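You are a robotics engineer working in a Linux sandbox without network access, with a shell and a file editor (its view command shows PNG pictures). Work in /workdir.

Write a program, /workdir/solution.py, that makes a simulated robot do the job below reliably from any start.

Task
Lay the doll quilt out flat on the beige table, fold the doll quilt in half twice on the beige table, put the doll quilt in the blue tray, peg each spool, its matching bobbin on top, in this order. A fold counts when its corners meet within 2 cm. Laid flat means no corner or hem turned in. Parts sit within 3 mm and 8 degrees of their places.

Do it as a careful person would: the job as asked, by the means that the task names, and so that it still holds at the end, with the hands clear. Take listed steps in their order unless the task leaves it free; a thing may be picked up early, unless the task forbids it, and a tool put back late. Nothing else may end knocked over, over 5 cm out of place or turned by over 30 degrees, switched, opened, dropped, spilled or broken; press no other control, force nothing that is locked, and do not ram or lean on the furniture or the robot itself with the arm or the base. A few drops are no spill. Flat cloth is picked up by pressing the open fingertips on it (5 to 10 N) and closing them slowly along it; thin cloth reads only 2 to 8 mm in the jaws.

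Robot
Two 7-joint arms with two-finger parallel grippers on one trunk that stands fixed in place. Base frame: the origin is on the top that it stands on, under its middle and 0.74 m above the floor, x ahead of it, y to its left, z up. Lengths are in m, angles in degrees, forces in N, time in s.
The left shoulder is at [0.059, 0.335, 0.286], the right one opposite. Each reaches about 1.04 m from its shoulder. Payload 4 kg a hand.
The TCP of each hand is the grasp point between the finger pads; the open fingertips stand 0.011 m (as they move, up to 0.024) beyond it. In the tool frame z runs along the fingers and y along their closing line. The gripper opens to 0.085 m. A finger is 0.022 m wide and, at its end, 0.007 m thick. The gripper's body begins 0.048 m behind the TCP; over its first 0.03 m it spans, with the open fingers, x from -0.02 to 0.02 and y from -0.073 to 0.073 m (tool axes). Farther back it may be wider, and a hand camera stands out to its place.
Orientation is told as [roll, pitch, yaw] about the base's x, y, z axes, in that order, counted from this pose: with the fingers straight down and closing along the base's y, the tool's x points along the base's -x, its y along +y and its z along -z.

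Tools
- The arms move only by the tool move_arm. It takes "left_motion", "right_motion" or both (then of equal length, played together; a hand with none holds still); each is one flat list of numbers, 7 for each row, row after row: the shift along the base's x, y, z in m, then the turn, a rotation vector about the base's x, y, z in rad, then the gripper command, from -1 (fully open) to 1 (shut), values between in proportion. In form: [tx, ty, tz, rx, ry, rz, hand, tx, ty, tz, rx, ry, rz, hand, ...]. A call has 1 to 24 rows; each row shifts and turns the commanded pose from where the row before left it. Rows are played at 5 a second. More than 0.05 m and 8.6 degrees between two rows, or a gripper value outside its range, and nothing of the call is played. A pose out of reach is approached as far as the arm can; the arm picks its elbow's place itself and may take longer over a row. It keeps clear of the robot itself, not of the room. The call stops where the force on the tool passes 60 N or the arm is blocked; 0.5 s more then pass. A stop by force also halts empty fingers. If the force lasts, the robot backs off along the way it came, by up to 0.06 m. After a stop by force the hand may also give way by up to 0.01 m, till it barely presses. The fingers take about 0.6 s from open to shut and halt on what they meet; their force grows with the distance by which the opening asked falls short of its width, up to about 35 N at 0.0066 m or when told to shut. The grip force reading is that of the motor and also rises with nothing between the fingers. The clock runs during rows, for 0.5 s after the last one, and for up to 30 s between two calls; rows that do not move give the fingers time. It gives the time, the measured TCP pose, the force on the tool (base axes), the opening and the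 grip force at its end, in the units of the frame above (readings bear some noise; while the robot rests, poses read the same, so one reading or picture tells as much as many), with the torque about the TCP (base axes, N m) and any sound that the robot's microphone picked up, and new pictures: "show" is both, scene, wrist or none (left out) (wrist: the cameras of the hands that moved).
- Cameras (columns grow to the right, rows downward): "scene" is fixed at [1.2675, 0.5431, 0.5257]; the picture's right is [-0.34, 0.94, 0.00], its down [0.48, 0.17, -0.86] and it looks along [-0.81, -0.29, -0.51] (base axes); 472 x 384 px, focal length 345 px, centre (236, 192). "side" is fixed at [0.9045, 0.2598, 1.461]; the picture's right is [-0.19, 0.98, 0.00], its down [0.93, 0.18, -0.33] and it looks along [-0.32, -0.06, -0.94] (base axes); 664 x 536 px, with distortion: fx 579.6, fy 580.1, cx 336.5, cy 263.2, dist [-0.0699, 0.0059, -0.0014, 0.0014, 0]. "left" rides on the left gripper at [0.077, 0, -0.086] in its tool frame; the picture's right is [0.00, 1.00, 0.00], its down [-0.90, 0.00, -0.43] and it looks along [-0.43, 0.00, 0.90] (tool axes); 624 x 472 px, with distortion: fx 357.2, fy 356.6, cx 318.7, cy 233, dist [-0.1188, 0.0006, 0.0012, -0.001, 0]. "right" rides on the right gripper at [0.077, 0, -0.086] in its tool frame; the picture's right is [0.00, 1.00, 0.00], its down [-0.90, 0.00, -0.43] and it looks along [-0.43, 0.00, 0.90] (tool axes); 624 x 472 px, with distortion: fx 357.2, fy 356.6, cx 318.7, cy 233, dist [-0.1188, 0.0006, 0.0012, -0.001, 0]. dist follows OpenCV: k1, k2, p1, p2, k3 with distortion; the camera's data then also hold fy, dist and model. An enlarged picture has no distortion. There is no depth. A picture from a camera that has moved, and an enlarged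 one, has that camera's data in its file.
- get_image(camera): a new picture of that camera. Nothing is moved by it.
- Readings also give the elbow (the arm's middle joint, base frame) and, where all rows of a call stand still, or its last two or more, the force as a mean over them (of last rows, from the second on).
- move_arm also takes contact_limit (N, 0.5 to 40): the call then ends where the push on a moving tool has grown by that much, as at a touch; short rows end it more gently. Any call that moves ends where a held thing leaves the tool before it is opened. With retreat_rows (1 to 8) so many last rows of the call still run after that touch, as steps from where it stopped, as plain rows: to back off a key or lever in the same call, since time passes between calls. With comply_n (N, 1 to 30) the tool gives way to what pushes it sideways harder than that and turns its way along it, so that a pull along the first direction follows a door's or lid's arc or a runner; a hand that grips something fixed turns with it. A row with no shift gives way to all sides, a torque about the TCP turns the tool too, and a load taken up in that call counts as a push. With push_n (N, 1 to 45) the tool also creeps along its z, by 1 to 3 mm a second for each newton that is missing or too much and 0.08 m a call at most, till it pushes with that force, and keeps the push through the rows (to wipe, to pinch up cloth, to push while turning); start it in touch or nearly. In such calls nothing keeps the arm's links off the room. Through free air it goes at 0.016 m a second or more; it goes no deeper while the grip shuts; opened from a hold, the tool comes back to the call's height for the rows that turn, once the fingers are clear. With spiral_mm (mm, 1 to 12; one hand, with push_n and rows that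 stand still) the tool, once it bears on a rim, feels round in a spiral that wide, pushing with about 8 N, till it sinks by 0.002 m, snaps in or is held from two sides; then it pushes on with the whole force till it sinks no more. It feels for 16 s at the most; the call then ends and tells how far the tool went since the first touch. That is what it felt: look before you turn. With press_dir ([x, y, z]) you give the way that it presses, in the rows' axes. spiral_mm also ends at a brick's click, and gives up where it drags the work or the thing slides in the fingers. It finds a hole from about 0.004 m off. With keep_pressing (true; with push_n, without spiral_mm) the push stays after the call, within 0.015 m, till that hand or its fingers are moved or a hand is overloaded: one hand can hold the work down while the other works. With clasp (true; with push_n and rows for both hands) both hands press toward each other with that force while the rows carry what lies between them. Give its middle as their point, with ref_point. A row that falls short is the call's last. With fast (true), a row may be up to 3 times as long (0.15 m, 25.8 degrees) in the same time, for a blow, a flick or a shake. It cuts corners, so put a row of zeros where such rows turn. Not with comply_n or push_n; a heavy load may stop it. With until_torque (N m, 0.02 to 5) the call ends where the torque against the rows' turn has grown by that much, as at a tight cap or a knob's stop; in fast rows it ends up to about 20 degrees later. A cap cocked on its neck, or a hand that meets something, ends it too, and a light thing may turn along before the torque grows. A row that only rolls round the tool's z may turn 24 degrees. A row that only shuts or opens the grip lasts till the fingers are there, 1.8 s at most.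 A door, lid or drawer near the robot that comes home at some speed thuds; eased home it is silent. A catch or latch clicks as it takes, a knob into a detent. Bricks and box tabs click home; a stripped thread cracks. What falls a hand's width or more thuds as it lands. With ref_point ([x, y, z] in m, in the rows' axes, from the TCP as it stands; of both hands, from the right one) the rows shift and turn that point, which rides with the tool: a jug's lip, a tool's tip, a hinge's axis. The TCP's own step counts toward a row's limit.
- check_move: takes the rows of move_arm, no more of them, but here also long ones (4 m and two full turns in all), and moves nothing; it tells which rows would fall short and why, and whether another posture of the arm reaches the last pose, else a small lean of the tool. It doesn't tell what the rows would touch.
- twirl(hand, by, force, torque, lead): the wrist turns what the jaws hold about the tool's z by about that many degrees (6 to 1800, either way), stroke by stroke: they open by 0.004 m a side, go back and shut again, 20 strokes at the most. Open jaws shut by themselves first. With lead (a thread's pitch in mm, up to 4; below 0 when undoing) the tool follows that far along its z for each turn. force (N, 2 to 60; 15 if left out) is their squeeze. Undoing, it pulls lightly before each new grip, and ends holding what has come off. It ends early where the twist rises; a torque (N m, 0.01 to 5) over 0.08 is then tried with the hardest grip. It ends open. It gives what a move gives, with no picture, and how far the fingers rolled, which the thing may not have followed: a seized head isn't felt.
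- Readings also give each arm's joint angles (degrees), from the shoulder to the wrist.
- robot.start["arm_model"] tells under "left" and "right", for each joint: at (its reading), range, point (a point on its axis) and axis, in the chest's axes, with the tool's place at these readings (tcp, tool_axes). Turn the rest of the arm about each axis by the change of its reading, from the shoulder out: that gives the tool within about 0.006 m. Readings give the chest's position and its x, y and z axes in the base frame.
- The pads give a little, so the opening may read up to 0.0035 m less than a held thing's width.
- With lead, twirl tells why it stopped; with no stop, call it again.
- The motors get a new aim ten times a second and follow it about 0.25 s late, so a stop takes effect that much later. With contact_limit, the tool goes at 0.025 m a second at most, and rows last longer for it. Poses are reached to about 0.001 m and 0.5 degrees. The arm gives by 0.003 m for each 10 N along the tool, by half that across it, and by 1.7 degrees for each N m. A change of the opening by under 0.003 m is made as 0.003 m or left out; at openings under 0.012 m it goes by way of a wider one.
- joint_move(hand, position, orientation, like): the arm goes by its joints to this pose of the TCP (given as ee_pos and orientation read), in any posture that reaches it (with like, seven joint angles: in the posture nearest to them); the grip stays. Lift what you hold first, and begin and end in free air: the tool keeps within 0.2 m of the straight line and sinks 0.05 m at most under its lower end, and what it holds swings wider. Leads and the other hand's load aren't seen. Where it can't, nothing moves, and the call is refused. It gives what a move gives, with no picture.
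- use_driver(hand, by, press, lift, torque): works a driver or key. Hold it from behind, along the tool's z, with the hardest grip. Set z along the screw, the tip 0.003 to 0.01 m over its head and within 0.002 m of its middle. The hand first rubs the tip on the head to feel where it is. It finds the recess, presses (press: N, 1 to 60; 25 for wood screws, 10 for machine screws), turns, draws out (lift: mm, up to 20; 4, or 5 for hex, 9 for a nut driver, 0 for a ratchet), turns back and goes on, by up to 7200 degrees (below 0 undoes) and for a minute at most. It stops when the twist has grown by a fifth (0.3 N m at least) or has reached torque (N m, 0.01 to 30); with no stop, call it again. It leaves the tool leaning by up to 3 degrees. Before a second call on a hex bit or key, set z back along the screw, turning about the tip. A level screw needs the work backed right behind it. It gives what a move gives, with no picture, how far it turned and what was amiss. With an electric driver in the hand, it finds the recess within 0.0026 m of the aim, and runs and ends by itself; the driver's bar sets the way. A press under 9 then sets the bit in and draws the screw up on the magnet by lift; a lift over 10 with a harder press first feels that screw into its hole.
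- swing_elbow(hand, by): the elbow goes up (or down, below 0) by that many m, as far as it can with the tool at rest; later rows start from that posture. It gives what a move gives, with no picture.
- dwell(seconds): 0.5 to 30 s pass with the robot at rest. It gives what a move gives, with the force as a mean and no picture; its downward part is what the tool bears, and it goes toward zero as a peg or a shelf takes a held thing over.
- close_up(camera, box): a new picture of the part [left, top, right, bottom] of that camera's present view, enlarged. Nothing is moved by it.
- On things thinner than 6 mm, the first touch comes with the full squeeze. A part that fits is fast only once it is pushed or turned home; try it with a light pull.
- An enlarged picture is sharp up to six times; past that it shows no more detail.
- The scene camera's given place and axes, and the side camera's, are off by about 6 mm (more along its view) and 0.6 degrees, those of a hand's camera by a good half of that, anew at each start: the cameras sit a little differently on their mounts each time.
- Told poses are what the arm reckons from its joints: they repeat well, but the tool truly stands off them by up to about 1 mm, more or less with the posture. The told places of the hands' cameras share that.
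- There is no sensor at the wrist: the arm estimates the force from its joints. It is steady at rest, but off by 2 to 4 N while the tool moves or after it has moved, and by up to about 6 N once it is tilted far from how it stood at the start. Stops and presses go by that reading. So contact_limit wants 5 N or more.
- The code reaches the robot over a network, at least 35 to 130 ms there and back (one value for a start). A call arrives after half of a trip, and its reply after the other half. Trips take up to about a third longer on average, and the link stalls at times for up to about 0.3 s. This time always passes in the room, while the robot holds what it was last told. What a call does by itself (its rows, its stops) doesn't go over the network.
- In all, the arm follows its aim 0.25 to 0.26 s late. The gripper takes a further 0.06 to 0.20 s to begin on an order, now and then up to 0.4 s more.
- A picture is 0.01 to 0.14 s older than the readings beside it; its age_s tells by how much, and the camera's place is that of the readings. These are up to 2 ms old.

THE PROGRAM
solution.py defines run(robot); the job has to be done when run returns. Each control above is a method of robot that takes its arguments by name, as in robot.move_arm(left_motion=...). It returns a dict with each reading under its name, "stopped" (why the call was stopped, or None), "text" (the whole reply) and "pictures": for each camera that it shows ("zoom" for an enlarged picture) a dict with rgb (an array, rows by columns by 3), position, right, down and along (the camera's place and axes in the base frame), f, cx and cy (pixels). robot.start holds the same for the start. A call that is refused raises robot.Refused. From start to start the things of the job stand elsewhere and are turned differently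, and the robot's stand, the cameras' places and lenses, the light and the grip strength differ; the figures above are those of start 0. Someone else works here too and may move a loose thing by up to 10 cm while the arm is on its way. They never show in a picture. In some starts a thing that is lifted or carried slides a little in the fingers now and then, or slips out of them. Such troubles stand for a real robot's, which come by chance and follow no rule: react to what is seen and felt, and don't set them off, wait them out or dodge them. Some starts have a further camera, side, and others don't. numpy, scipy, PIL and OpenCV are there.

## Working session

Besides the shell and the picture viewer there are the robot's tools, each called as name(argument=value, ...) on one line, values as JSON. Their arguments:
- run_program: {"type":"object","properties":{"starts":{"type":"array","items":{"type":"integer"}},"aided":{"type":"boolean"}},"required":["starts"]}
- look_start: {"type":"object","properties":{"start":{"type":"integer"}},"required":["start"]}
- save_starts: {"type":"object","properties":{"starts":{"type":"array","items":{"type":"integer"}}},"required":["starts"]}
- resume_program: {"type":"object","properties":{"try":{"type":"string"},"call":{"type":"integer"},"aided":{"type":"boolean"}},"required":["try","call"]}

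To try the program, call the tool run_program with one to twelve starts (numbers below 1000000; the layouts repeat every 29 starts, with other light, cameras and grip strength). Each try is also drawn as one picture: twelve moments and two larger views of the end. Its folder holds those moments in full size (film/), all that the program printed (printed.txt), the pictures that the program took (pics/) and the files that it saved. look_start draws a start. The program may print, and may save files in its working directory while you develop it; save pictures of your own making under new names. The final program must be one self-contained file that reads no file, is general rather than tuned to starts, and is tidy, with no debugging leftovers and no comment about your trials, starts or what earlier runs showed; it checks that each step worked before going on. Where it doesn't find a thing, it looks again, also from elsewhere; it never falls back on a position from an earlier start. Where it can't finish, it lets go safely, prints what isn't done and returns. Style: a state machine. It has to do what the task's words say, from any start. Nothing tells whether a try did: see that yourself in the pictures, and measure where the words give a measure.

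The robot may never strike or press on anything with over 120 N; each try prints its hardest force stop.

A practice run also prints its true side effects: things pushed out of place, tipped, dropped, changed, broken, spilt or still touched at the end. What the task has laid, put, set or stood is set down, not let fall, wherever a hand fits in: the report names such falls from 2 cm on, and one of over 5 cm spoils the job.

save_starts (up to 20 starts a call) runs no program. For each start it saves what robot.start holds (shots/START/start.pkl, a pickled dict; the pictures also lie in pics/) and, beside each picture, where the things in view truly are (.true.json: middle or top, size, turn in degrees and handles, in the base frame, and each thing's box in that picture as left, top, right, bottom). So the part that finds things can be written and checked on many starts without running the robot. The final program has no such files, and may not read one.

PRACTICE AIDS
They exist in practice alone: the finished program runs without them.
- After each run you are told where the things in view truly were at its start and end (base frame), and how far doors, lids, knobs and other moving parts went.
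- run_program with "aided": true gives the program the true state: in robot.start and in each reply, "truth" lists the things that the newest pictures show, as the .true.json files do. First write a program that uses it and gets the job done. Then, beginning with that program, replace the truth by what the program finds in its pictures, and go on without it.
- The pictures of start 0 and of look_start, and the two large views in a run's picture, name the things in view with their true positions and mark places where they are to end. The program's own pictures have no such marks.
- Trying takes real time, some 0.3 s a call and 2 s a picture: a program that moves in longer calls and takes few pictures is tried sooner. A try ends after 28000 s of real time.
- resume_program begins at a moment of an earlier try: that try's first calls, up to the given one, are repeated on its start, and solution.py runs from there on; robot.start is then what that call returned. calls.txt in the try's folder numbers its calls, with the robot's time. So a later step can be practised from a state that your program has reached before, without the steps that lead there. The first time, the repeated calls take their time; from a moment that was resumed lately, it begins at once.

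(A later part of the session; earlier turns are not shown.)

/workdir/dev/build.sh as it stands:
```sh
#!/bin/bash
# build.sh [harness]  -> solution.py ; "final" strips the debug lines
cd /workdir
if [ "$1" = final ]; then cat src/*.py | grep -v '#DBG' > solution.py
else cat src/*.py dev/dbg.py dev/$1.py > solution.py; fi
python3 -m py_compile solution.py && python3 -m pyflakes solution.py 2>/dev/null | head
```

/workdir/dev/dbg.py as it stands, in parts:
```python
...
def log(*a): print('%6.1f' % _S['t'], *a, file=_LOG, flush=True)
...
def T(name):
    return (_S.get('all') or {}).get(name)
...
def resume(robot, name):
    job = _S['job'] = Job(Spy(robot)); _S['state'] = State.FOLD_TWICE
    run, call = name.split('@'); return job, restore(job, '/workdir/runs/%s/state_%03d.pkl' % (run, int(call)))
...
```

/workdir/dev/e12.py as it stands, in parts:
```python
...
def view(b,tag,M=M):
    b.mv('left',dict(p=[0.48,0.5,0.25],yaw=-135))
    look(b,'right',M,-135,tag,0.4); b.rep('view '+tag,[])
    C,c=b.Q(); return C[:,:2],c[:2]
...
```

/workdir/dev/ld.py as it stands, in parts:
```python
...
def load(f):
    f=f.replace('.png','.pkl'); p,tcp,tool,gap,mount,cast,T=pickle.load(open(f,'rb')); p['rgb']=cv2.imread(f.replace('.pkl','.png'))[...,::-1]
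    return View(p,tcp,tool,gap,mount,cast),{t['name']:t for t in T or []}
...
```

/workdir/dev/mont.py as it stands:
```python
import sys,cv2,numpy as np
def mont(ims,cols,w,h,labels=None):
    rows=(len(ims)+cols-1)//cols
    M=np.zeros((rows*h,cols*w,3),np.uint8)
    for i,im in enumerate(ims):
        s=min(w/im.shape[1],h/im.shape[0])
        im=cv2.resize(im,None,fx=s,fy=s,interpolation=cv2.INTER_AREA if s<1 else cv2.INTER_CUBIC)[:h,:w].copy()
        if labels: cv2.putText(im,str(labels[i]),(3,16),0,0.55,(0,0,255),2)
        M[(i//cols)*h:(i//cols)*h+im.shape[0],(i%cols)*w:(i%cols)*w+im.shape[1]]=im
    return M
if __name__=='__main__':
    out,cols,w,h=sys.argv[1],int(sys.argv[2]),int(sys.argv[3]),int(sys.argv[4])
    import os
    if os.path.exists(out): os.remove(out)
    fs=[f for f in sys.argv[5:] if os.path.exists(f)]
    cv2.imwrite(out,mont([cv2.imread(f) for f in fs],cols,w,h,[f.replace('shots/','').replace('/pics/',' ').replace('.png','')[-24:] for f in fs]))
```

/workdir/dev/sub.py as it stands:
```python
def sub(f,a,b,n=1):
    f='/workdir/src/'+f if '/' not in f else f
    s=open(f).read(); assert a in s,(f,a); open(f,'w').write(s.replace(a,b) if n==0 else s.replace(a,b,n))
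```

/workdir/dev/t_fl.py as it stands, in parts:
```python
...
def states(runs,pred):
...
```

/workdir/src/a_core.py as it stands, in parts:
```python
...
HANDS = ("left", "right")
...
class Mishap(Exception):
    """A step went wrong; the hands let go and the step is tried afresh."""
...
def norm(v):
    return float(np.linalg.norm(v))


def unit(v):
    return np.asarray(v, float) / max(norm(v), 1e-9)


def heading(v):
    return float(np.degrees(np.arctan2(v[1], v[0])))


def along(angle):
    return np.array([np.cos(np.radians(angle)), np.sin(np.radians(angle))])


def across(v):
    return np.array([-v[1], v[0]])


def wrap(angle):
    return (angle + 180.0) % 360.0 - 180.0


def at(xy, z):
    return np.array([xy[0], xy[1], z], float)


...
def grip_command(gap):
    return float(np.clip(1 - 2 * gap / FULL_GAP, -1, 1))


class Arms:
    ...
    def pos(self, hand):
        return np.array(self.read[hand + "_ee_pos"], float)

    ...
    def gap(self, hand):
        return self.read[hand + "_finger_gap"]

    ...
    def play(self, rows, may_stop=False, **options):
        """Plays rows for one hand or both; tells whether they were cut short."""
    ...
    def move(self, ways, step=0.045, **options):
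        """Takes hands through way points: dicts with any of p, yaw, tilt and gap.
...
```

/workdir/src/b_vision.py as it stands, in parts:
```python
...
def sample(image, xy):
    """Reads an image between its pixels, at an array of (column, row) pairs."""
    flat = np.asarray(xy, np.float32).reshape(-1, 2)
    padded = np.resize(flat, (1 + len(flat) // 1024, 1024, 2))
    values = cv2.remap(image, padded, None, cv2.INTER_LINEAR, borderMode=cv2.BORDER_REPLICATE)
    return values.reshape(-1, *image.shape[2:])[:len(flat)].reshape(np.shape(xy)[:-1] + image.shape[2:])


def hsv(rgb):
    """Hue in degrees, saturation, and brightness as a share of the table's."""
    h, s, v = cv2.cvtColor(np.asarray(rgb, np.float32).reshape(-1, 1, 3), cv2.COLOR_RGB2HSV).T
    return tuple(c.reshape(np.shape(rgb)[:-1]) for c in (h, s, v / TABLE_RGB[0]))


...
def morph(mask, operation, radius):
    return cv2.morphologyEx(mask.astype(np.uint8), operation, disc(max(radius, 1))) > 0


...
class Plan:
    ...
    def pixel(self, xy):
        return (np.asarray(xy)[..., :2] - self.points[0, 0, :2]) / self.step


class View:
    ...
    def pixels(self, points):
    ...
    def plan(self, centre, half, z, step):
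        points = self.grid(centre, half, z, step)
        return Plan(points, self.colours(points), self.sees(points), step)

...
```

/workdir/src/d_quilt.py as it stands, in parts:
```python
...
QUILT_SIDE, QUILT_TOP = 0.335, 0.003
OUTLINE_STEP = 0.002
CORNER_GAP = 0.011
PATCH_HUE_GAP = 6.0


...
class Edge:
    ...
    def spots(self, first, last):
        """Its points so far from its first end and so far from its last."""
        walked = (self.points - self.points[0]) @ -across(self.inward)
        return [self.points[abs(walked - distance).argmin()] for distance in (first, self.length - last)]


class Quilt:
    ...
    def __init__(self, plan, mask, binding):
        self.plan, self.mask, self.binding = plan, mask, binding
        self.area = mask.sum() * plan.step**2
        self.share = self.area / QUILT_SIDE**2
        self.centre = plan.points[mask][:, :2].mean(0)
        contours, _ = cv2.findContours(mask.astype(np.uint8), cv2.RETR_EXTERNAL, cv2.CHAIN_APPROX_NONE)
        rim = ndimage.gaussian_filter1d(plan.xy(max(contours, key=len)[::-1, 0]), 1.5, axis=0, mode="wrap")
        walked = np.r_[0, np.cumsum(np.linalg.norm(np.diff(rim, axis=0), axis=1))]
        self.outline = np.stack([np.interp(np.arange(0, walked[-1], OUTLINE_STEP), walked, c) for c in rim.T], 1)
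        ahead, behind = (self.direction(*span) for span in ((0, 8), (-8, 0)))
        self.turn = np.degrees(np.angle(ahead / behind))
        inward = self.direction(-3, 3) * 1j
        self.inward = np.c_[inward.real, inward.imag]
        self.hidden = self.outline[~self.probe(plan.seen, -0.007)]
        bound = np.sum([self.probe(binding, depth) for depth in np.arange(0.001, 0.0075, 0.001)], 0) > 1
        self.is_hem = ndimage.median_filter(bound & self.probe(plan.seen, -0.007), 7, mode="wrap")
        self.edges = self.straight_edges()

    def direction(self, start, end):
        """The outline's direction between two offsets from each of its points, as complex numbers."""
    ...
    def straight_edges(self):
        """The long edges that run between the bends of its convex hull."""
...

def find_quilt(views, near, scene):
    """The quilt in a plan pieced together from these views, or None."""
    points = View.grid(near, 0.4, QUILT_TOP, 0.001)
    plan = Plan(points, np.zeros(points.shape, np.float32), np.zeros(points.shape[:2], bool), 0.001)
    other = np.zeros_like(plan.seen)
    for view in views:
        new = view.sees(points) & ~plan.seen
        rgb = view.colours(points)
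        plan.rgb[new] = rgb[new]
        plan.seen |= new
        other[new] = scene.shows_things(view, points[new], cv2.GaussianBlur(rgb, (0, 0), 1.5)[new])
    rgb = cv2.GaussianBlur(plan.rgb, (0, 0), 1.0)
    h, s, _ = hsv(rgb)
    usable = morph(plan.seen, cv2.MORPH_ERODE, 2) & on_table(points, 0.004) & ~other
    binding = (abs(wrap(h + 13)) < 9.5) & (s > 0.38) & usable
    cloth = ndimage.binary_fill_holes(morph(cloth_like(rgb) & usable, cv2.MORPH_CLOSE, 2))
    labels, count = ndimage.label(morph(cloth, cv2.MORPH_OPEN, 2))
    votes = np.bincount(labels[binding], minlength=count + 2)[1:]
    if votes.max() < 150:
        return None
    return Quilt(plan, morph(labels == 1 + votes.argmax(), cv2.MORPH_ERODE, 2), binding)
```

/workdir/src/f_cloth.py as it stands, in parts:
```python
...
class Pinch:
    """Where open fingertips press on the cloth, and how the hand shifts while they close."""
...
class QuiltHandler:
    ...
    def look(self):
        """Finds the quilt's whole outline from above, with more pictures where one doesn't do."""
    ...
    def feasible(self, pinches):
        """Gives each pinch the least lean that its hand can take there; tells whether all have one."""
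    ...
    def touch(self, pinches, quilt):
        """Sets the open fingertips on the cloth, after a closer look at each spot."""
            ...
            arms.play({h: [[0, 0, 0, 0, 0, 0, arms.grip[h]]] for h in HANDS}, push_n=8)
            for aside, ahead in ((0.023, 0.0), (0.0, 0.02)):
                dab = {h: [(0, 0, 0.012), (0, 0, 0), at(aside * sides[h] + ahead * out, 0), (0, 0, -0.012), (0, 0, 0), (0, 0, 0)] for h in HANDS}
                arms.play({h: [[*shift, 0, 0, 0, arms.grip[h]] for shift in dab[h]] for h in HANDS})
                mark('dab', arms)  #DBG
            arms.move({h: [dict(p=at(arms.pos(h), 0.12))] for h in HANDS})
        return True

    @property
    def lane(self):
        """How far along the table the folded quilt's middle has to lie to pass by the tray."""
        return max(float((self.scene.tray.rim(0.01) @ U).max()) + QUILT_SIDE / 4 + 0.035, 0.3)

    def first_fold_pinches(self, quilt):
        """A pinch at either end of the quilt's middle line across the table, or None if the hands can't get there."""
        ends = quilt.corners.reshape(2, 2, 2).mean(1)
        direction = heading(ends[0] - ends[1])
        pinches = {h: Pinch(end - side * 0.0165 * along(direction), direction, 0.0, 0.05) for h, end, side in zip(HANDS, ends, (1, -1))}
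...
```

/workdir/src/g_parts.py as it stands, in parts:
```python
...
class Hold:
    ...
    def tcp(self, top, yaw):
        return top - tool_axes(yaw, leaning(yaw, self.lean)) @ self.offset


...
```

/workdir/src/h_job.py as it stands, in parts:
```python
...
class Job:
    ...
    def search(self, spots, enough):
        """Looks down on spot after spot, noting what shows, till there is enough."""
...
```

```bash
cd /workdir; cat > dev/c2.py <<'E'

def tip_zoom(tag):
    job = _S['job']; a = job.arms
    v = _S.get('tz') or _S.setdefault('tz', job.eyes.look('right'))
    c = v.pixels(v.tcp + 0.018 * v.tool[:, 2])
    im = job.robot._r.close_up(camera='right', box=[int(c[0] - 130), int(c[1] - 100), int(c[0] + 130), int(c[1] + 70)])['pictures']['zoom']['rgb']
    _S['snaps'] = _S.get('snaps', 0) + 1; cv2.imwrite('s%02d_%s.jpg' % (_S['snaps'], tag), im[..., ::-1])
def run(robot):
    job, st = resume(robot, '075_start51@166'); cloth = job.cloth; arms = job.arms; cloth.untouched = False
    try:
        job.eyes.look('left')
        for line, variant in ((0, 'B'), (3, 'A'), (-3, 'A'), (5, 'B')):
            C = np.array(T('doll quilt')['own_corners'])[:, :2]; C[1] = C[0] + C[2] - C[3]
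            e = unit(C[0] - C[3]); ends = [(C[0] + C[3]) / 2 + line * 0.021 * e, (C[1] + C[2]) / 2 + line * 0.021 * e]
            direction = heading(ends[0] - ends[1])
            P = {h: Pinch(end - side * 0.0165 * along(direction), direction, 0.0, 0.05) for h, end, side in zip(HANDS, ends, (1, -1))}
            if not cloth.feasible(P): log('infeasible', line); continue
            log('LINE', line, variant, [p.lean for p in P.values()])
            cloth.touch(P, None); C0 = np.array(T('doll quilt')['own_corners'])
            def rep(tag):
                d = (np.array(T('doll quilt')['own_corners']) - C0)[:, :2]
                log(tag, 'L', (d[[0, 3]] @ e * 1000).round(), 'R', (d[[1, 2]] @ e * 1000).round(), 'gaps', [arms.gap(h) for h in HANDS], 'z', [round(arms.pos(h)[2], 4) for h in HANDS],
                    'Fz', [arms.read[h + '_ft_force'][2] for h in HANDS], 'top', T('doll quilt')['top_z'])
                tip_zoom('%d%s_%s' % (line, variant, tag))
            G = lambda gaps, dz=0: {h: [[0, 0, dz, 0, 0, 0, grip_command(g)] for g in gaps] for h in HANDS}
            arms.play(G([0.0375, 0.025]), push_n=7); rep('25')
            arms.play(G([0.0125]), push_n=7); rep('12')
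            if variant == 'A': arms.play(G([0, 0]), push_n=7)
            else:
                arms.play(G([0.0125], 0.005)); rep('up'); arms.play(G([0]))
            rep('shut')
            arms.move({h: [dict(p=arms.pos(h) + [0, 0, 0.012])] for h in HANDS}); rep('lift')
            arms.move({h: [dict(p=at(arms.pos(h), 0.015))] for h in HANDS}, step=0.005, contact_limit=5)
            arms.play(G([0.02, 0.035, 0.05, 0.06]), push_n=5); rep('open')
            arms.move({h: [dict(p=at(arms.pos(h), 0.1))] for h in HANDS})
    except Exception: log(traceback.format_exc())
E
dev/build.sh c2
```

```text
(no output)
```

resume_program(try="075_start51", call=166, aided=true)

```text
start 51: the program ran to its end; ended at 377 s after 66 calls; force stops 0; side effects: none; picture: runs/077_start51/film.png
truly, at the start (base frame, m): doll quilt middle [0.495, 0.497, 0.022], its own corners [[0.529, 0.504, 0.004], [0.545, 0.433, 0.001], [0.391, 0.511, 0.001], [0.484, 0.652, 0.002]], 28% lying open; beige table top [0.172, 0.082, 0.0], turned 45.0 degrees; basket top [0.238, -0.179, 0.004], turned 26.0 degrees; peg stand middle [0.641, 0.331, 0.042], turned 66.0 degrees; teal quilting spool middle [0.898, 0.31, 0.022], turned -141.0 degrees; teal bobbin middle [0.729, 0.249, 0.014], turned 34.0 degrees; orange quilting spool middle [0.779, 0.289, 0.03], turned 45.0 degrees; orange bobbin middle [0.787, 0.221, 0.014], turned 45.0 degrees; blue tray middle [0.238, -0.179, 0.02], turned 26.0 degrees
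truly, at the end (base frame, m): doll quilt middle [0.384, 0.184, 0.003], its own corners [[0.376, 0.408, 0.001], [0.588, 0.178, 0.021], [0.384, -0.045, 0.001], [0.167, 0.193, 0.001]], 90% lying open; beige table top [0.172, 0.082, 0.0], turned 45.0 degrees; basket top [0.238, -0.179, 0.004], turned 26.0 degrees; peg stand middle [0.641, 0.331, 0.042], turned 66.0 degrees; teal quilting spool middle [0.898, 0.31, 0.022], turned -141.0 degrees; teal bobbin middle [0.729, 0.249, 0.014], turned 34.0 degrees; orange quilting spool middle [0.779, 0.289, 0.03], turned 45.0 degrees; orange bobbin middle [0.787, 0.221, 0.014], turned 45.0 degrees; peg stand parts board middle [0.784, 0.256, 0.004], turned 45.0 degrees
```

```bash
cd /workdir; cut -c1-170 runs/077_start51/log.txt | grep -v "pic\|touch"; python3 dev/mont.py /tmp/m.png 6 330 220 runs/077_start51/s*.jpg
```

```text
 291.7 LINE 0 B [np.float64(-10.0), np.float64(0.0)]
 304.3 25 L [-10.  14.] R [-8.  7.] gaps [0.0248, 0.0245] z [np.float64(0.0262), np.float64(0.0252)] Fz [11.7, 7.7] top 0.021
 305.6 12 L [-17.  19.] R [-15.  13.] gaps [0.0104, 0.0101] z [np.float64(0.0267), np.float64(0.0256)] Fz [5.9, 8.1] top 0.021
 306.9 up L [-17.  18.] R [-16.  13.] gaps [0.0131, 0.0101] z [np.float64(0.0306), np.float64(0.0259)] Fz [0.4, 0.3] top 0.021
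 312.5 shut L [-17.  17.] R [-16.  17.] gaps [0.002, 0.0023] z [np.float64(0.0306), np.float64(0.0259)] Fz [0.5, -0.3] top 0.021
 313.5 lift L [-17.  18.] R [-16.  18.] gaps [0.002, 0.0023] z [np.float64(0.042), np.float64(0.038)] Fz [0.9, 0.4] top 0.029
 317.4 open L [-17.  18.] R [-8. 13.] gaps [0.0599, 0.0605] z [np.float64(0.0237), np.float64(0.0202)] Fz [1.4, 2.0] top 0.021
 318.4 LINE 3 A [np.float64(-2.0), np.float64(0.0)]
 324.3 25 L [-15.   0.] R [-10.  -1.] gaps [0.0245, 0.0245] z [np.float64(0.0256), np.float64(0.025)] Fz [7.4, 7.5] top 0.021
 325.7 12 L [-20.   0.] R [-17.  -1.] gaps [0.0128, 0.0115] z [np.float64(0.0259), np.float64(0.0256)] Fz [7.4, 6.8] top 0.021
 331.5 shut L [-23.   0.] R [-14.  -1.] gaps [0.002, 0.0023] z [np.float64(0.0258), np.float64(0.0254)] Fz [5.8, 6.7] top 0.021
 332.3 lift L [-25.   0.] R [-14.  -1.] gaps [0.002, 0.0023] z [np.float64(0.0354), np.float64(0.0319)] Fz [1.7, -0.2] top 0.027
 336.0 open L [-10.   0.] R [1. 1.] gaps [0.0599, 0.0608] z [np.float64(0.0238), np.float64(0.0202)] Fz [2.9, 3.2] top 0.021
 337.8 LINE -3 A [np.float64(-16.0), np.float64(0.0)]
 344.1 25 L [ 0. 14.] R [ 0. 14.] gaps [0.0248, 0.0248] z [np.float64(0.0269), np.float64(0.0251)] Fz [7.7, 6.7] top 0.021
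 345.5 12 L [ 0. 17.] R [ 0. 21.] gaps [0.0108, 0.0104] z [np.float64(0.0274), np.float64(0.0255)] Fz [7.4, 6.3] top 0.021
 351.3 shut L [ 0. 21.] R [ 0. 21.] gaps [0.0016, 0.0023] z [np.float64(0.0273), np.float64(0.0254)] Fz [5.8, 7.2] top 0.021
 352.1 lift L [ 0. 23.] R [ 0. 18.] gaps [0.0016, 0.0023] z [np.float64(0.038), np.float64(0.0343)] Fz [1.2, -0.7] top 0.027
 355.7 open L [ 0. -5.] R [ 0. -7.] gaps [0.0599, 0.0605] z [np.float64(0.0223), np.float64(0.0201)] Fz [5.3, 1.9] top 0.021
 356.8 LINE 5 B [np.float64(0.0), np.float64(0.0)]
 363.1 25 L [-13.   0.] R [-10.   0.] gaps [0.0245, 0.0252] z [np.float64(0.0251), np.float64(0.0254)] Fz [7.8, 6.9] top 0.02
 364.3 12 L [-20.   0.] R [-16.   2.] gaps [0.0121, 0.0124] z [np.float64(0.0254), np.float64(0.0258)] Fz [7.7, 6.8] top 0.02
 365.1 up L [-17.   0.] R [-17.   2.] gaps [0.0115, 0.0124] z [np.float64(0.029), np.float64(0.0257)] Fz [1.0, 1.5] top 0.02
 370.7 shut L [-20.   0.] R [-19.   1.] gaps [0.002, 0.002] z [np.float64(0.0289), np.float64(0.0255)] Fz [1.1, 2.0] top 0.022
 372.3 lift L [-25.   1.] R [-19.   3.] gaps [0.002, 0.002] z [np.float64(0.0407), np.float64(0.0368)] Fz [1.5, -1.3] top 0.032
 376.2 open L [-2.  1.] R [1. 4.] gaps [0.0599, 0.0605] z [np.float64(0.0224), np.float64(0.0201)] Fz [1.4, 4.1] top 0.021
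```

View /tmp/m.png

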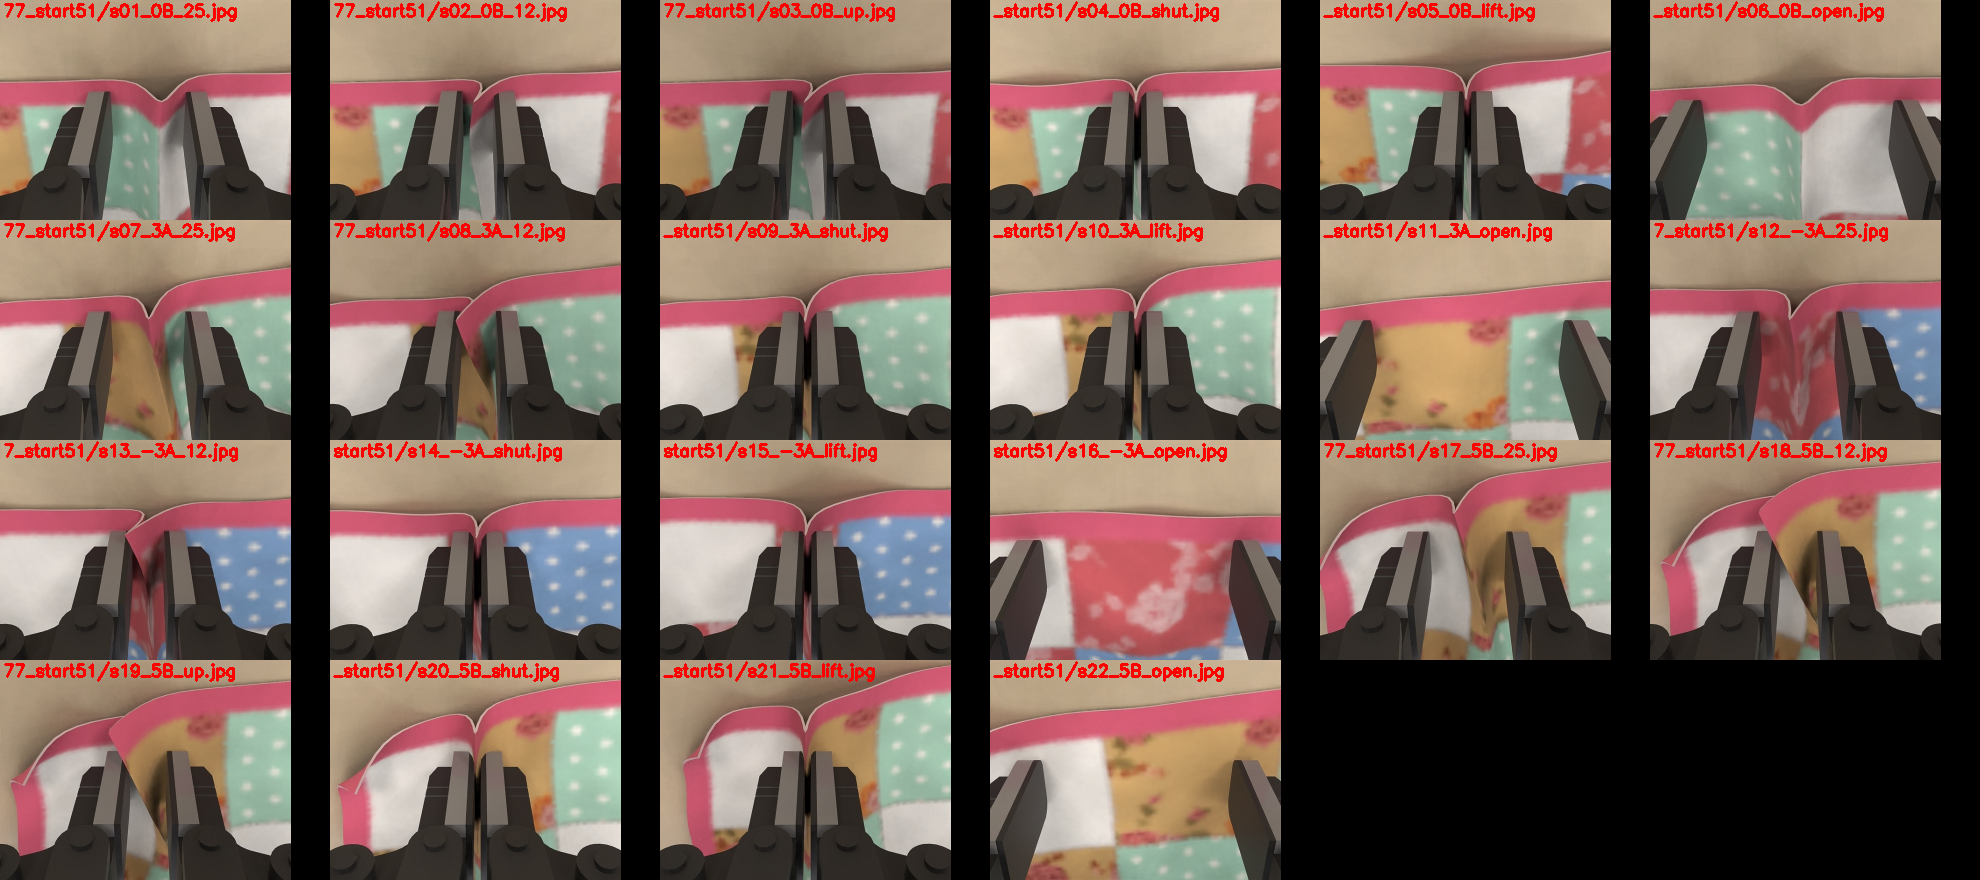

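```bash
cd /workdir; cat dev/t_fl.py dev/ld.py
```

```text
exec(open('/workdir/dev/ld.py').read())
import re,os
def states(runs,pred):
    for run in runs:
      for d in sorted(glob.glob('/workdir/runs/%s'%(run if '_' in run else run+'_start*'))):
        L=open(d+'/log.txt').read().split('\n'); pics=[]; st=None; calls=0
        for i,l in enumerate(L):
            m=re.search(r'== (\S+).*calls (\d+)',l)
            if m: st=m.group(1); calls=int(m.group(2)); pics=[]
            m=re.search(r'pic (v\S+)',l)
            if m: pics.append(m.group(1))
            m=re.search(r'quilt area (\S+)',l)
            if m and pred(st,float(m.group(1))):
                name,mounts,cast,rects,parts,pegged,area,grip=pickle.load(open(d+'/state_%03d.pkl'%calls,'rb'))
                sc=Scene()
                for k,v in rects.items(): setattr(sc,k,v and Rect(**v))
                views=[load(d+'/'+p+'.png') for p in (pics[1:] if st=='STOW' else pics)]; T=views[-1][1]; views=[v[0] for v in views]
                q=find_quilt(views,np.array(T['doll quilt']['centre'][:2]),sc)
                nxt=[re.search(r'pair (\d+)',x) for x in L[i+1:] if 'quilt area' in x][:1]
                yield d.split('/')[-1]+'/'+pics[-1][1:4],st,q,T['doll quilt'],(nxt[0] and int(nxt[0].group(1)) if nxt else None),sc,area
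if __name__=='__main__':
  for name,st,q,T,nxt,sc,area in states(sys.argv[1:],lambda st,a: a>0.92):
    lab,n=ndimage.label(~q.is_hem); run=np.bincount(lab)[1:].max()*2 if n else 0
    C=q.corners; sides=np.linalg.norm(C-np.roll(C,1,0),axis=1)
    dev=[cv2.pointPolygonTest((C*1000).astype(np.float32),tuple(map(float,p*1000)),True) for p in q.outline]
    print(name,'%.3f'%q.share,'F' if q.flat else '-','run %3d'%run,'sides',(sides*1000).round().astype(int),'gaps',(q.corner_gaps*1000).round().astype(int),'wave %.0f %.0f'%(min(dev),max(dev)),'z',[int(c[2]*1000) for c in T['own_corners']],'next',nxt if q.flat else '')
import pickle,glob,sys,time
PAR={}
def log(*a): pass
def true_rect(*a): pass
def keep(*a): pass
for f in sorted(glob.glob('/workdir/src/*.py')): exec(compile(open(f).read(),f,'exec'))
def load(f):
    f=f.replace('.png','.pkl'); p,tcp,tool,gap,mount,cast,T=pickle.load(open(f,'rb')); p['rgb']=cv2.imread(f.replace('.pkl','.png'))[...,::-1]
    return View(p,tcp,tool,gap,mount,cast),{t['name']:t for t in T or []}
sys.path.insert(0,'/workdir/dev')
from mont import mont
```

```bash
cd /workdir; sed -i "s/            if m: pics.append(m.group(1))/            if m and 'zoom' not in m.group(1): pics.append(m.group(1))/; s/m=re.search(r'== (\\\\S+).\*calls (\\\\d+)',l)/m=re.search(r'== (\\\\S+).*?calls (\\\\d+)',l)/" dev/t_fl.py; cat > /tmp/t1.py <<'E'
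__name__='x'; exec(open('/workdir/dev/t_fl.py').read())
ims=[];lab=[]
want={'41':(28,34,40),'48':(12,15,28,37),'44':(32,35),'52':(22,57),'42':(35,)}
for name,st,q,T,nxt,sc,area in states(['075_start%s'%k for k in want],lambda st,a: True):
    if int(name[-3:]) not in want[name[9:11]]: continue
    rgb=cv2.GaussianBlur(q.plan.rgb,(0,0),1.0); h,s,v=hsv(rgb)
    c=np.round(q.plan.pixel(q.centre)).astype(int).clip(240,560); W=(slice(c[1]-240,c[1]+240),slice(c[0]-240,c[0]+240))
    im=rgb[...,::-1].clip(0,255).astype(np.uint8).copy()
    a=(abs(wrap(h+13))<9.5)&(s>0.38); b=(abs(wrap(h+16))<6.5)&(s>0.42)
    im[a]=(255,0,0); im[b]=(0,0,0); ims.append(im[W][::-1]); lab.append(name[9:])
cv2.imwrite('/tmp/m.png',mont(ims,4,480,480,lab))
E
python3 /tmp/t1.py
```

```text
(no output)
```

View /tmp/m.png

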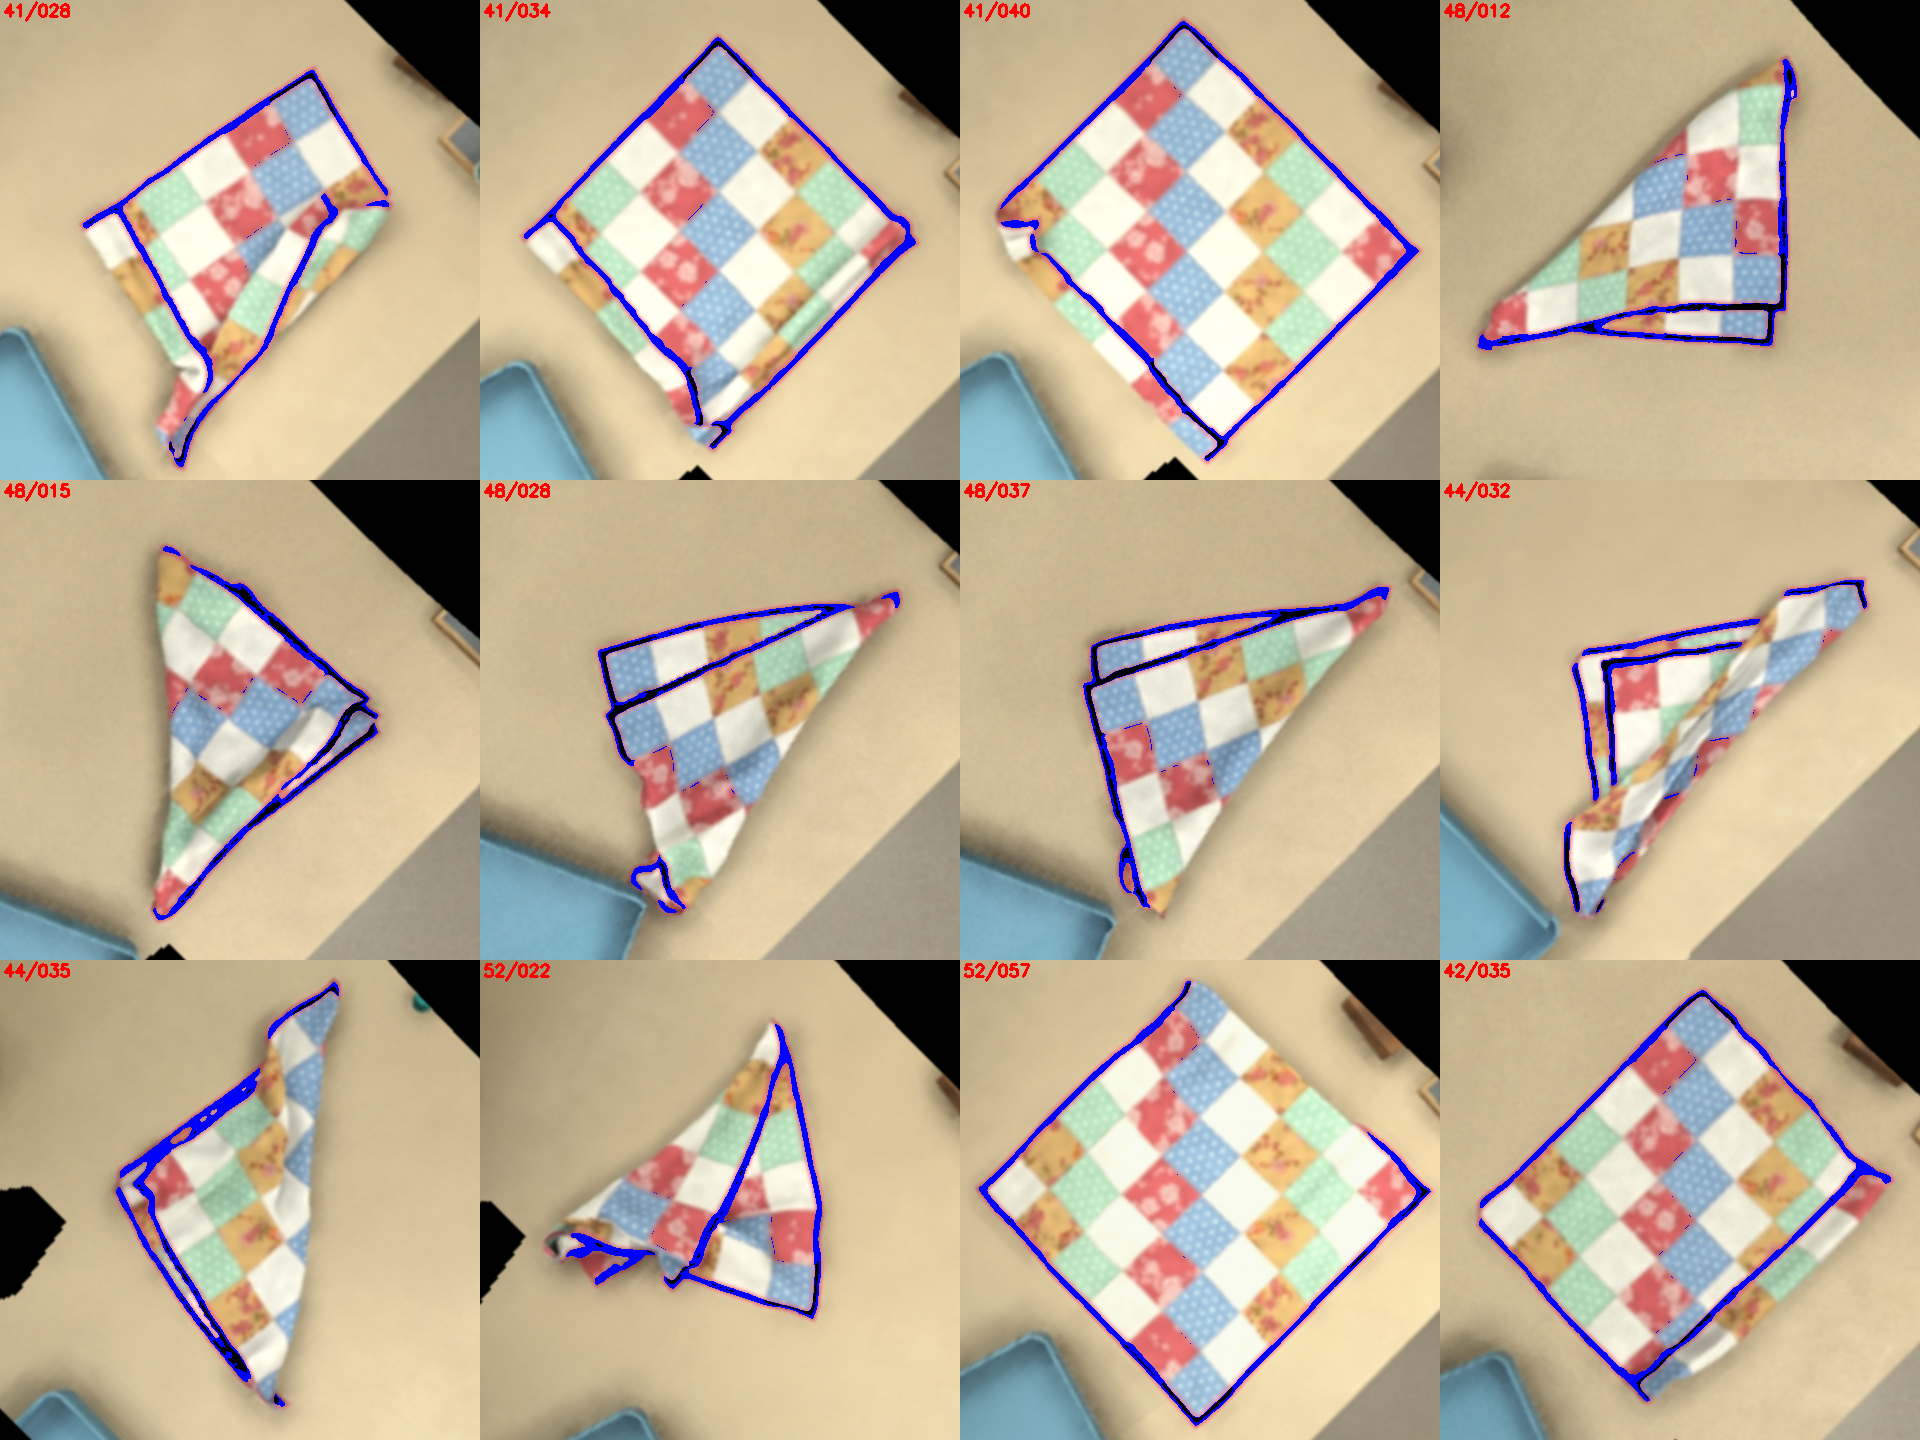

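```bash
cd /workdir; cat dev/sub.py; cat > /tmp/e1.py <<'E'
exec(open('dev/sub.py').read())
D='src/d_quilt.py'; F='src/f_cloth.py'; J='src/h_job.py'
sub(D,'''        self.edges = self.straight_edges()
''','''        self.edges = self.straight_edges()
        self.hem_depth = morph(binding, cv2.MORPH_OPEN, 1) * ndimage.distance_transform_edt(mask) * plan.step
''')
sub(D,'''    @property
    def box(self):''','''    def sticks_out(self, edge):
        """Whether the edge lies alone near one of its ends, another layer's hem showing a little way inside."""
        depths = np.arange(0.013, 0.1, 0.001)
        for spot in edge.spots(0.045, 0.045):
            hems = depths[sample(self.hem_depth.astype(np.float32), self.plan.pixel(spot + depths[:, None] * edge.inward)) > 0.012]
            if len(hems) and hems[-1] > 0.022:
                return True
        return False

    def hem_inside(self, depth):
        """The length of hem that shows so far inside the outline, or farther."""
        return (self.hem_depth > depth).sum() * self.plan.step**2 / BINDING_WIDTH

    @property
    def sides_in(self):
        """Whether one of the hems that run across the table is turned in or pleated."""
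        return self.box.size[0] < QUILT_SIDE - 0.013 or self.is_hem[abs(self.inward @ U) > 0.8].mean() < 0.88

    @property
    def box(self):''')
sub(D,'''CORNER_GAP = 0.011
''','''CORNER_GAP = 0.011
BINDING_WIDTH = 0.007
''')
sub(D,'''def find_quilt(views''','''def binding_like(rgb):
    hue, saturation, _ = hsv(rgb)
    return (abs(wrap(hue + 13)) < 9.5) & (saturation > 0.38)


def corner_gap(view, corner, hems):
    """By how much the cloth falls short of a corner in a close view; hems are the directions of its two sides."""
    plan = view.plan(corner, 0.11, QUILT_TOP, 0.001)
    binding = morph(binding_like(cv2.GaussianBlur(plan.rgb, (0, 0), 1.0)) & plan.seen, cv2.MORPH_OPEN, 1)
    places = (plan.points[binding][:, :2] - corner) @ np.transpose(hems)
    sides = [places[(places[:, k] < 0.03) & (abs(places[:, 1 - k] - 0.065) < 0.02), k] for k in (0, 1)]
    if min(map(len, sides)) < 40:
        raise Mishap("a corner of the quilt doesn't show")
    return np.sort((places - [np.percentile(side, 10) for side in sides]).sum(1))[3] / np.sqrt(2)


def find_quilt(views''')
sub(D,'''    h, s, _ = hsv(rgb)
''','')
sub(D,'''(abs(wrap(h + 13)) < 9.5) & (s > 0.38) & usable''','binding_like(rgb) & usable')
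E
python3 /tmp/e1.py; cat > /tmp/t2.py <<'E'
__name__='x'; exec(open('/workdir/dev/t_fl.py').read())
for d in sorted(glob.glob('/workdir/runs/075_start*')):
    L=open(d+'/log.txt').read().split('\n')
    for i,l in enumerate(L):
        if 'IRON' in l or 'SMOOTH' in l and 0:
            for x in L[i+1:i+6]:
                m=re.search(r'pic (v\S+(left|right))',x)
                if not m: continue
                v,T=load(d+'/'+m.group(1)+'.png'); C=np.array(T['doll quilt']['own_corners']); k=np.linalg.norm(C[:,:2]-v.tcp[:2],axis=1).argmin()
                f=(C[k-1]+C[(k+1)%4]-C[(k+2)%4])[:2]; hems=[np.sign((C[:,:2].mean(0)-f)@a)*a for a in (U,V)]
                e=unit(C[(k+2)%4][:2]-C[k-1][:2]); hems=[np.sign((C[:,:2].mean(0)-f)@a)*a for a in (e,across(e))]
                try: g=corner_gap(v,f,hems)*1000
                except Mishap: g=-99
                print(d[-2:],m.group(1),'z %.0f'%(C[k][2]*1000),'gap %.1f'%g)
E
python3 /tmp/t2.py | sort -k4 -n | column -c 160
cat > /tmp/t3.py <<'E'
__name__='x'; exec(open('/workdir/dev/t_fl.py').read())
for name,st,q,T,nxt,sc,area in states(['075'],lambda st,a: st!='FLATTEN' or a>0.78 or 0.3<a<0.56):
    C=np.array(T['own_corners']); D=np.linalg.norm(C[:,None]-C[None],axis=-1)
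    if st=='FLATTEN' and q.share<0.6:
        h=[e for e in q.edges if e.hem>0.6]
        if h: print(name[9:],'%.2f'%q.share,'hems',len(h),'lone',sum(q.sticks_out(e) for e in h))
    else: print(name[9:],st[:6],'%.2f'%q.share,'in',[int(q.hem_inside(x)*1000) for x in (0.012,0.016,0.02)],'side' if st=='FLATTEN' and q.sides_in else '', 'pair %.0f all %.0f'%(min(max(D[0,1],D[2,3]),max(D[0,3],D[1,2]))*1000,D.max()*1000) if st!='FLATTEN' else '')
E
python3 /tmp/t3.py | column -c 200
```

```text
def sub(f,a,b,n=1):
    f='/workdir/src/'+f if '/' not in f else f
    s=open(f).read(); assert a in s,(f,a); open(f,'w').write(s.replace(a,b) if n==0 else s.replace(a,b,n))bash: column: command not found
bash: column: command not found
Exception ignored on flushing sys.stdout:
BrokenPipeError: [Errno 32] Broken pipe
```

```bash
cd /workdir; python3 /tmp/t2.py | sort -k4 -n | paste - - - -; python3 /tmp/t3.py | paste - - -
```

```text
42 v054_left z 1 gap -0.6	43 v028_left z 1 gap 2.0	43 v030_left z 1 gap 4.7	43 v031_right z 1 gap 5.8
45 v029_left z 1 gap -2.1	45 v031_left z 1 gap 1.0	46 v043_left z 1 gap 2.0	46 v059_left z 1 gap 1.8
47 v023_left z 1 gap 1.5	47 v025_left z 1 gap 1.6	49 v044_right z 1 gap 3.6	49 v045_left z 1 gap 0.8
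49 v046_right z 1 gap 1.0	51 v030_left z 1 gap -2.1	51 v033_right z 1 gap 0.5	51 v048_left z 1 gap -99.0
51 v049_right z 1 gap 8.0	51 v051_right z 1 gap 2.1	42 v057_right z 2 gap 6.0	45 v032_right z 2 gap 8.6
47 v026_right z 2 gap 1.5	46 v057_left z 3 gap 1.4	46 v042_right z 6 gap 1.3	46 v058_right z 6 gap 1.6
51 v031_right z 6 gap 9.8	42 v056_left z 7 gap 3.7	46 v060_right z 8 gap 7.2	50 v071_left z 8 gap -99.0
43 v029_right z 9 gap 7.9	45 v030_right z 9 gap 6.3	47 v024_right z 9 gap 2.0	50 v072_right z 9 gap 8.4
46 v041_left z 11 gap 4.9	46 v044_right z 11 gap 8.1	42 v055_right z 12 gap 8.7	50 v074_right z 12 gap -0.5
50 v073_left z 16 gap 10.1	49 v043_left z 18 gap 11.0	51 v032_left z 21 gap 16.1	51 v050_left z 21 gap 15.9
41/014 0.45 hems 3 lone 3	41/017 0.39 hems 4 lone 0	41/021 0.36 hems 1 lone 0
41/028 0.50 hems 1 lone 0	41/037 FLATTE 0.79 in [217, 212, 208] side 	41/040 FLATTE 0.88 in [267, 258, 242] side 
41/049 FLATTE 0.83 in [275, 268, 252] side 	41/052 FLATTE 0.88 in [289, 282, 266] side 	42/010 0.41 hems 4 lone 0
42/013 0.32 hems 2 lone 0	42/023 FLATTE 0.96 in [0, 0, 0]  	42/028 FLATTE 0.96 in [0, 0, 0]  
42/035 FLATTE 0.81 in [285, 273, 261]  	42/038 FLATTE 0.80 in [0, 0, 0]  	42/042 FLATTE 0.80 in [0, 0, 0]  
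42/045 FLATTE 0.84 in [0, 0, 0]  	42/049 FLATTE 0.99 in [0, 0, 0]  	42/058 FLATTE 0.99 in [0, 0, 0]  
42/066 FOLD_T 0.49 in [25, 1, 0]  pair 6 all 339	42/072 STOW 0.26 in [72, 18, 0]  pair 7 all 19	42/076 CHECK_ 0.27 in [52, 0, 0]  pair 5 all 12
43/020 FLATTE 0.85 in [0, 0, 0]  	43/023 FLATTE 0.96 in [0, 0, 0]  	43/033 FLATTE 0.96 in [0, 0, 0]  
43/041 FOLD_T 0.47 in [0, 0, 0]  pair 5 all 336	43/048 STOW 0.25 in [19, 0, 0]  pair 4 all 10	43/052 CHECK_ 0.25 in [42, 0, 0]  pair 9 all 14
44/010 0.32 hems 1 lone 0	44/028 0.33 hems 2 lone 0	44/032 0.37 hems 5 lone 5
44/035 0.41 hems 5 lone 2	44/038 0.38 hems 1 lone 1	44/053 0.38 hems 2 lone 0
44/056 0.35 hems 2 lone 0	45/010 0.40 hems 1 lone 1	45/014 0.51 hems 3 lone 2
45/020 FLATTE 0.81 in [0, 0, 0]  	45/024 FLATTE 0.98 in [0, 0, 0]  	45/033 FLATTE 0.98 in [0, 0, 0]  
45/041 FOLD_T 0.47 in [100, 75, 55]  pair 21 all 330	45/047 STOW 0.25 in [40, 3, 0]  pair 146 all 156	45/051 CHECK_ 0.24 in [126, 102, 97]  pair 122 all 150
46/010 0.32 hems 1 lone 1	46/020 0.34 hems 1 lone 0	46/024 0.33 hems 4 lone 0
46/028 0.42 hems 2 lone 0	46/032 FLATTE 0.83 in [0, 0, 0]  	46/036 FLATTE 0.95 in [0, 0, 0]  
46/045 FLATTE 0.95 in [0, 0, 0]  	46/052 FLATTE 0.96 in [0, 0, 0]  	46/061 FLATTE 0.96 in [0, 0, 0]  
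46/069 FOLD_T 0.49 in [96, 36, 6]  pair 12 all 342	46/075 STOW 0.25 in [173, 72, 8]  pair 14 all 20	46/079 CHECK_ 0.23 in [290, 176, 80]  pair 16 all 22
47/012 0.53 hems 1 lone 1	47/015 FLATTE 0.79 in [0, 0, 0]  	47/018 FLATTE 0.97 in [0, 0, 0]  
47/027 FLATTE 0.97 in [0, 0, 0]  	47/035 FOLD_T 0.49 in [51, 8, 0]  pair 13 all 332	47/041 STOW 0.26 in [101, 15, 0]  pair 11 all 33
47/045 CHECK_ 0.23 in [204, 154, 111]  pair 23 all 66	48/012 0.43 hems 4 lone 1	48/015 0.39 hems 5 lone 2
48/018 0.33 hems 2 lone 0	48/022 0.37 hems 1 lone 0	48/028 0.40 hems 1 lone 1
48/031 0.40 hems 2 lone 2	48/037 0.41 hems 2 lone 1	48/040 0.40 hems 1 lone 0
48/043 0.36 hems 1 lone 1	48/049 0.55 hems 3 lone 0	48/052 FLATTE 0.91 in [0, 0, 0]  
49/026 0.43 hems 3 lone 0	49/029 FLATTE 0.79 in [2, 2, 2]  	49/032 FLATTE 0.81 in [3, 3, 3]  
49/035 FLATTE 0.84 in [12, 11, 11]  	49/038 FLATTE 0.97 in [8, 8, 8]  	49/047 FLATTE 0.97 in [11, 10, 10]  
49/055 FOLD_T 0.50 in [67, 24, 5]  pair 23 all 340	49/061 STOW 0.25 in [76, 19, 0]  pair 10 all 12	49/065 CHECK_ 0.26 in [92, 2, 0]  pair 8 all 11
50/038 0.48 hems 2 lone 0	50/045 FLATTE 0.78 in [0, 0, 0] side 	50/049 FLATTE 0.89 in [0, 0, 0] side 
50/052 FLATTE 0.92 in [0, 0, 0] side 	50/056 FLATTE 0.84 in [0, 0, 0]  	50/060 FLATTE 0.98 in [0, 0, 0]  
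50/066 FLATTE 0.98 in [0, 0, 0]  	51/013 0.56 hems 2 lone 0	51/016 FLATTE 0.89 in [0, 0, 0]  
51/019 FLATTE 0.94 in [0, 0, 0]  	51/025 FLATTE 0.95 in [0, 0, 0]  	51/035 FLATTE 0.95 in [0, 0, 0]  
51/043 FLATTE 0.96 in [0, 0, 0]  	51/053 FLATTE 0.96 in [0, 0, 0]  	51/061 FOLD_T 0.48 in [18, 0, 0]  pair 28 all 340
51/067 STOW 0.25 in [170, 72, 4]  pair 29 all 41	51/071 CHECK_ 0.26 in [183, 166, 155]  pair 29 all 53	52/011 0.30 hems 1 lone 0
52/050 0.38 hems 1 lone 0	52/057 FLATTE 0.92 in [0, 0, 0] side 	52/060 FLATTE 0.93 in [0, 0, 0] side 
```

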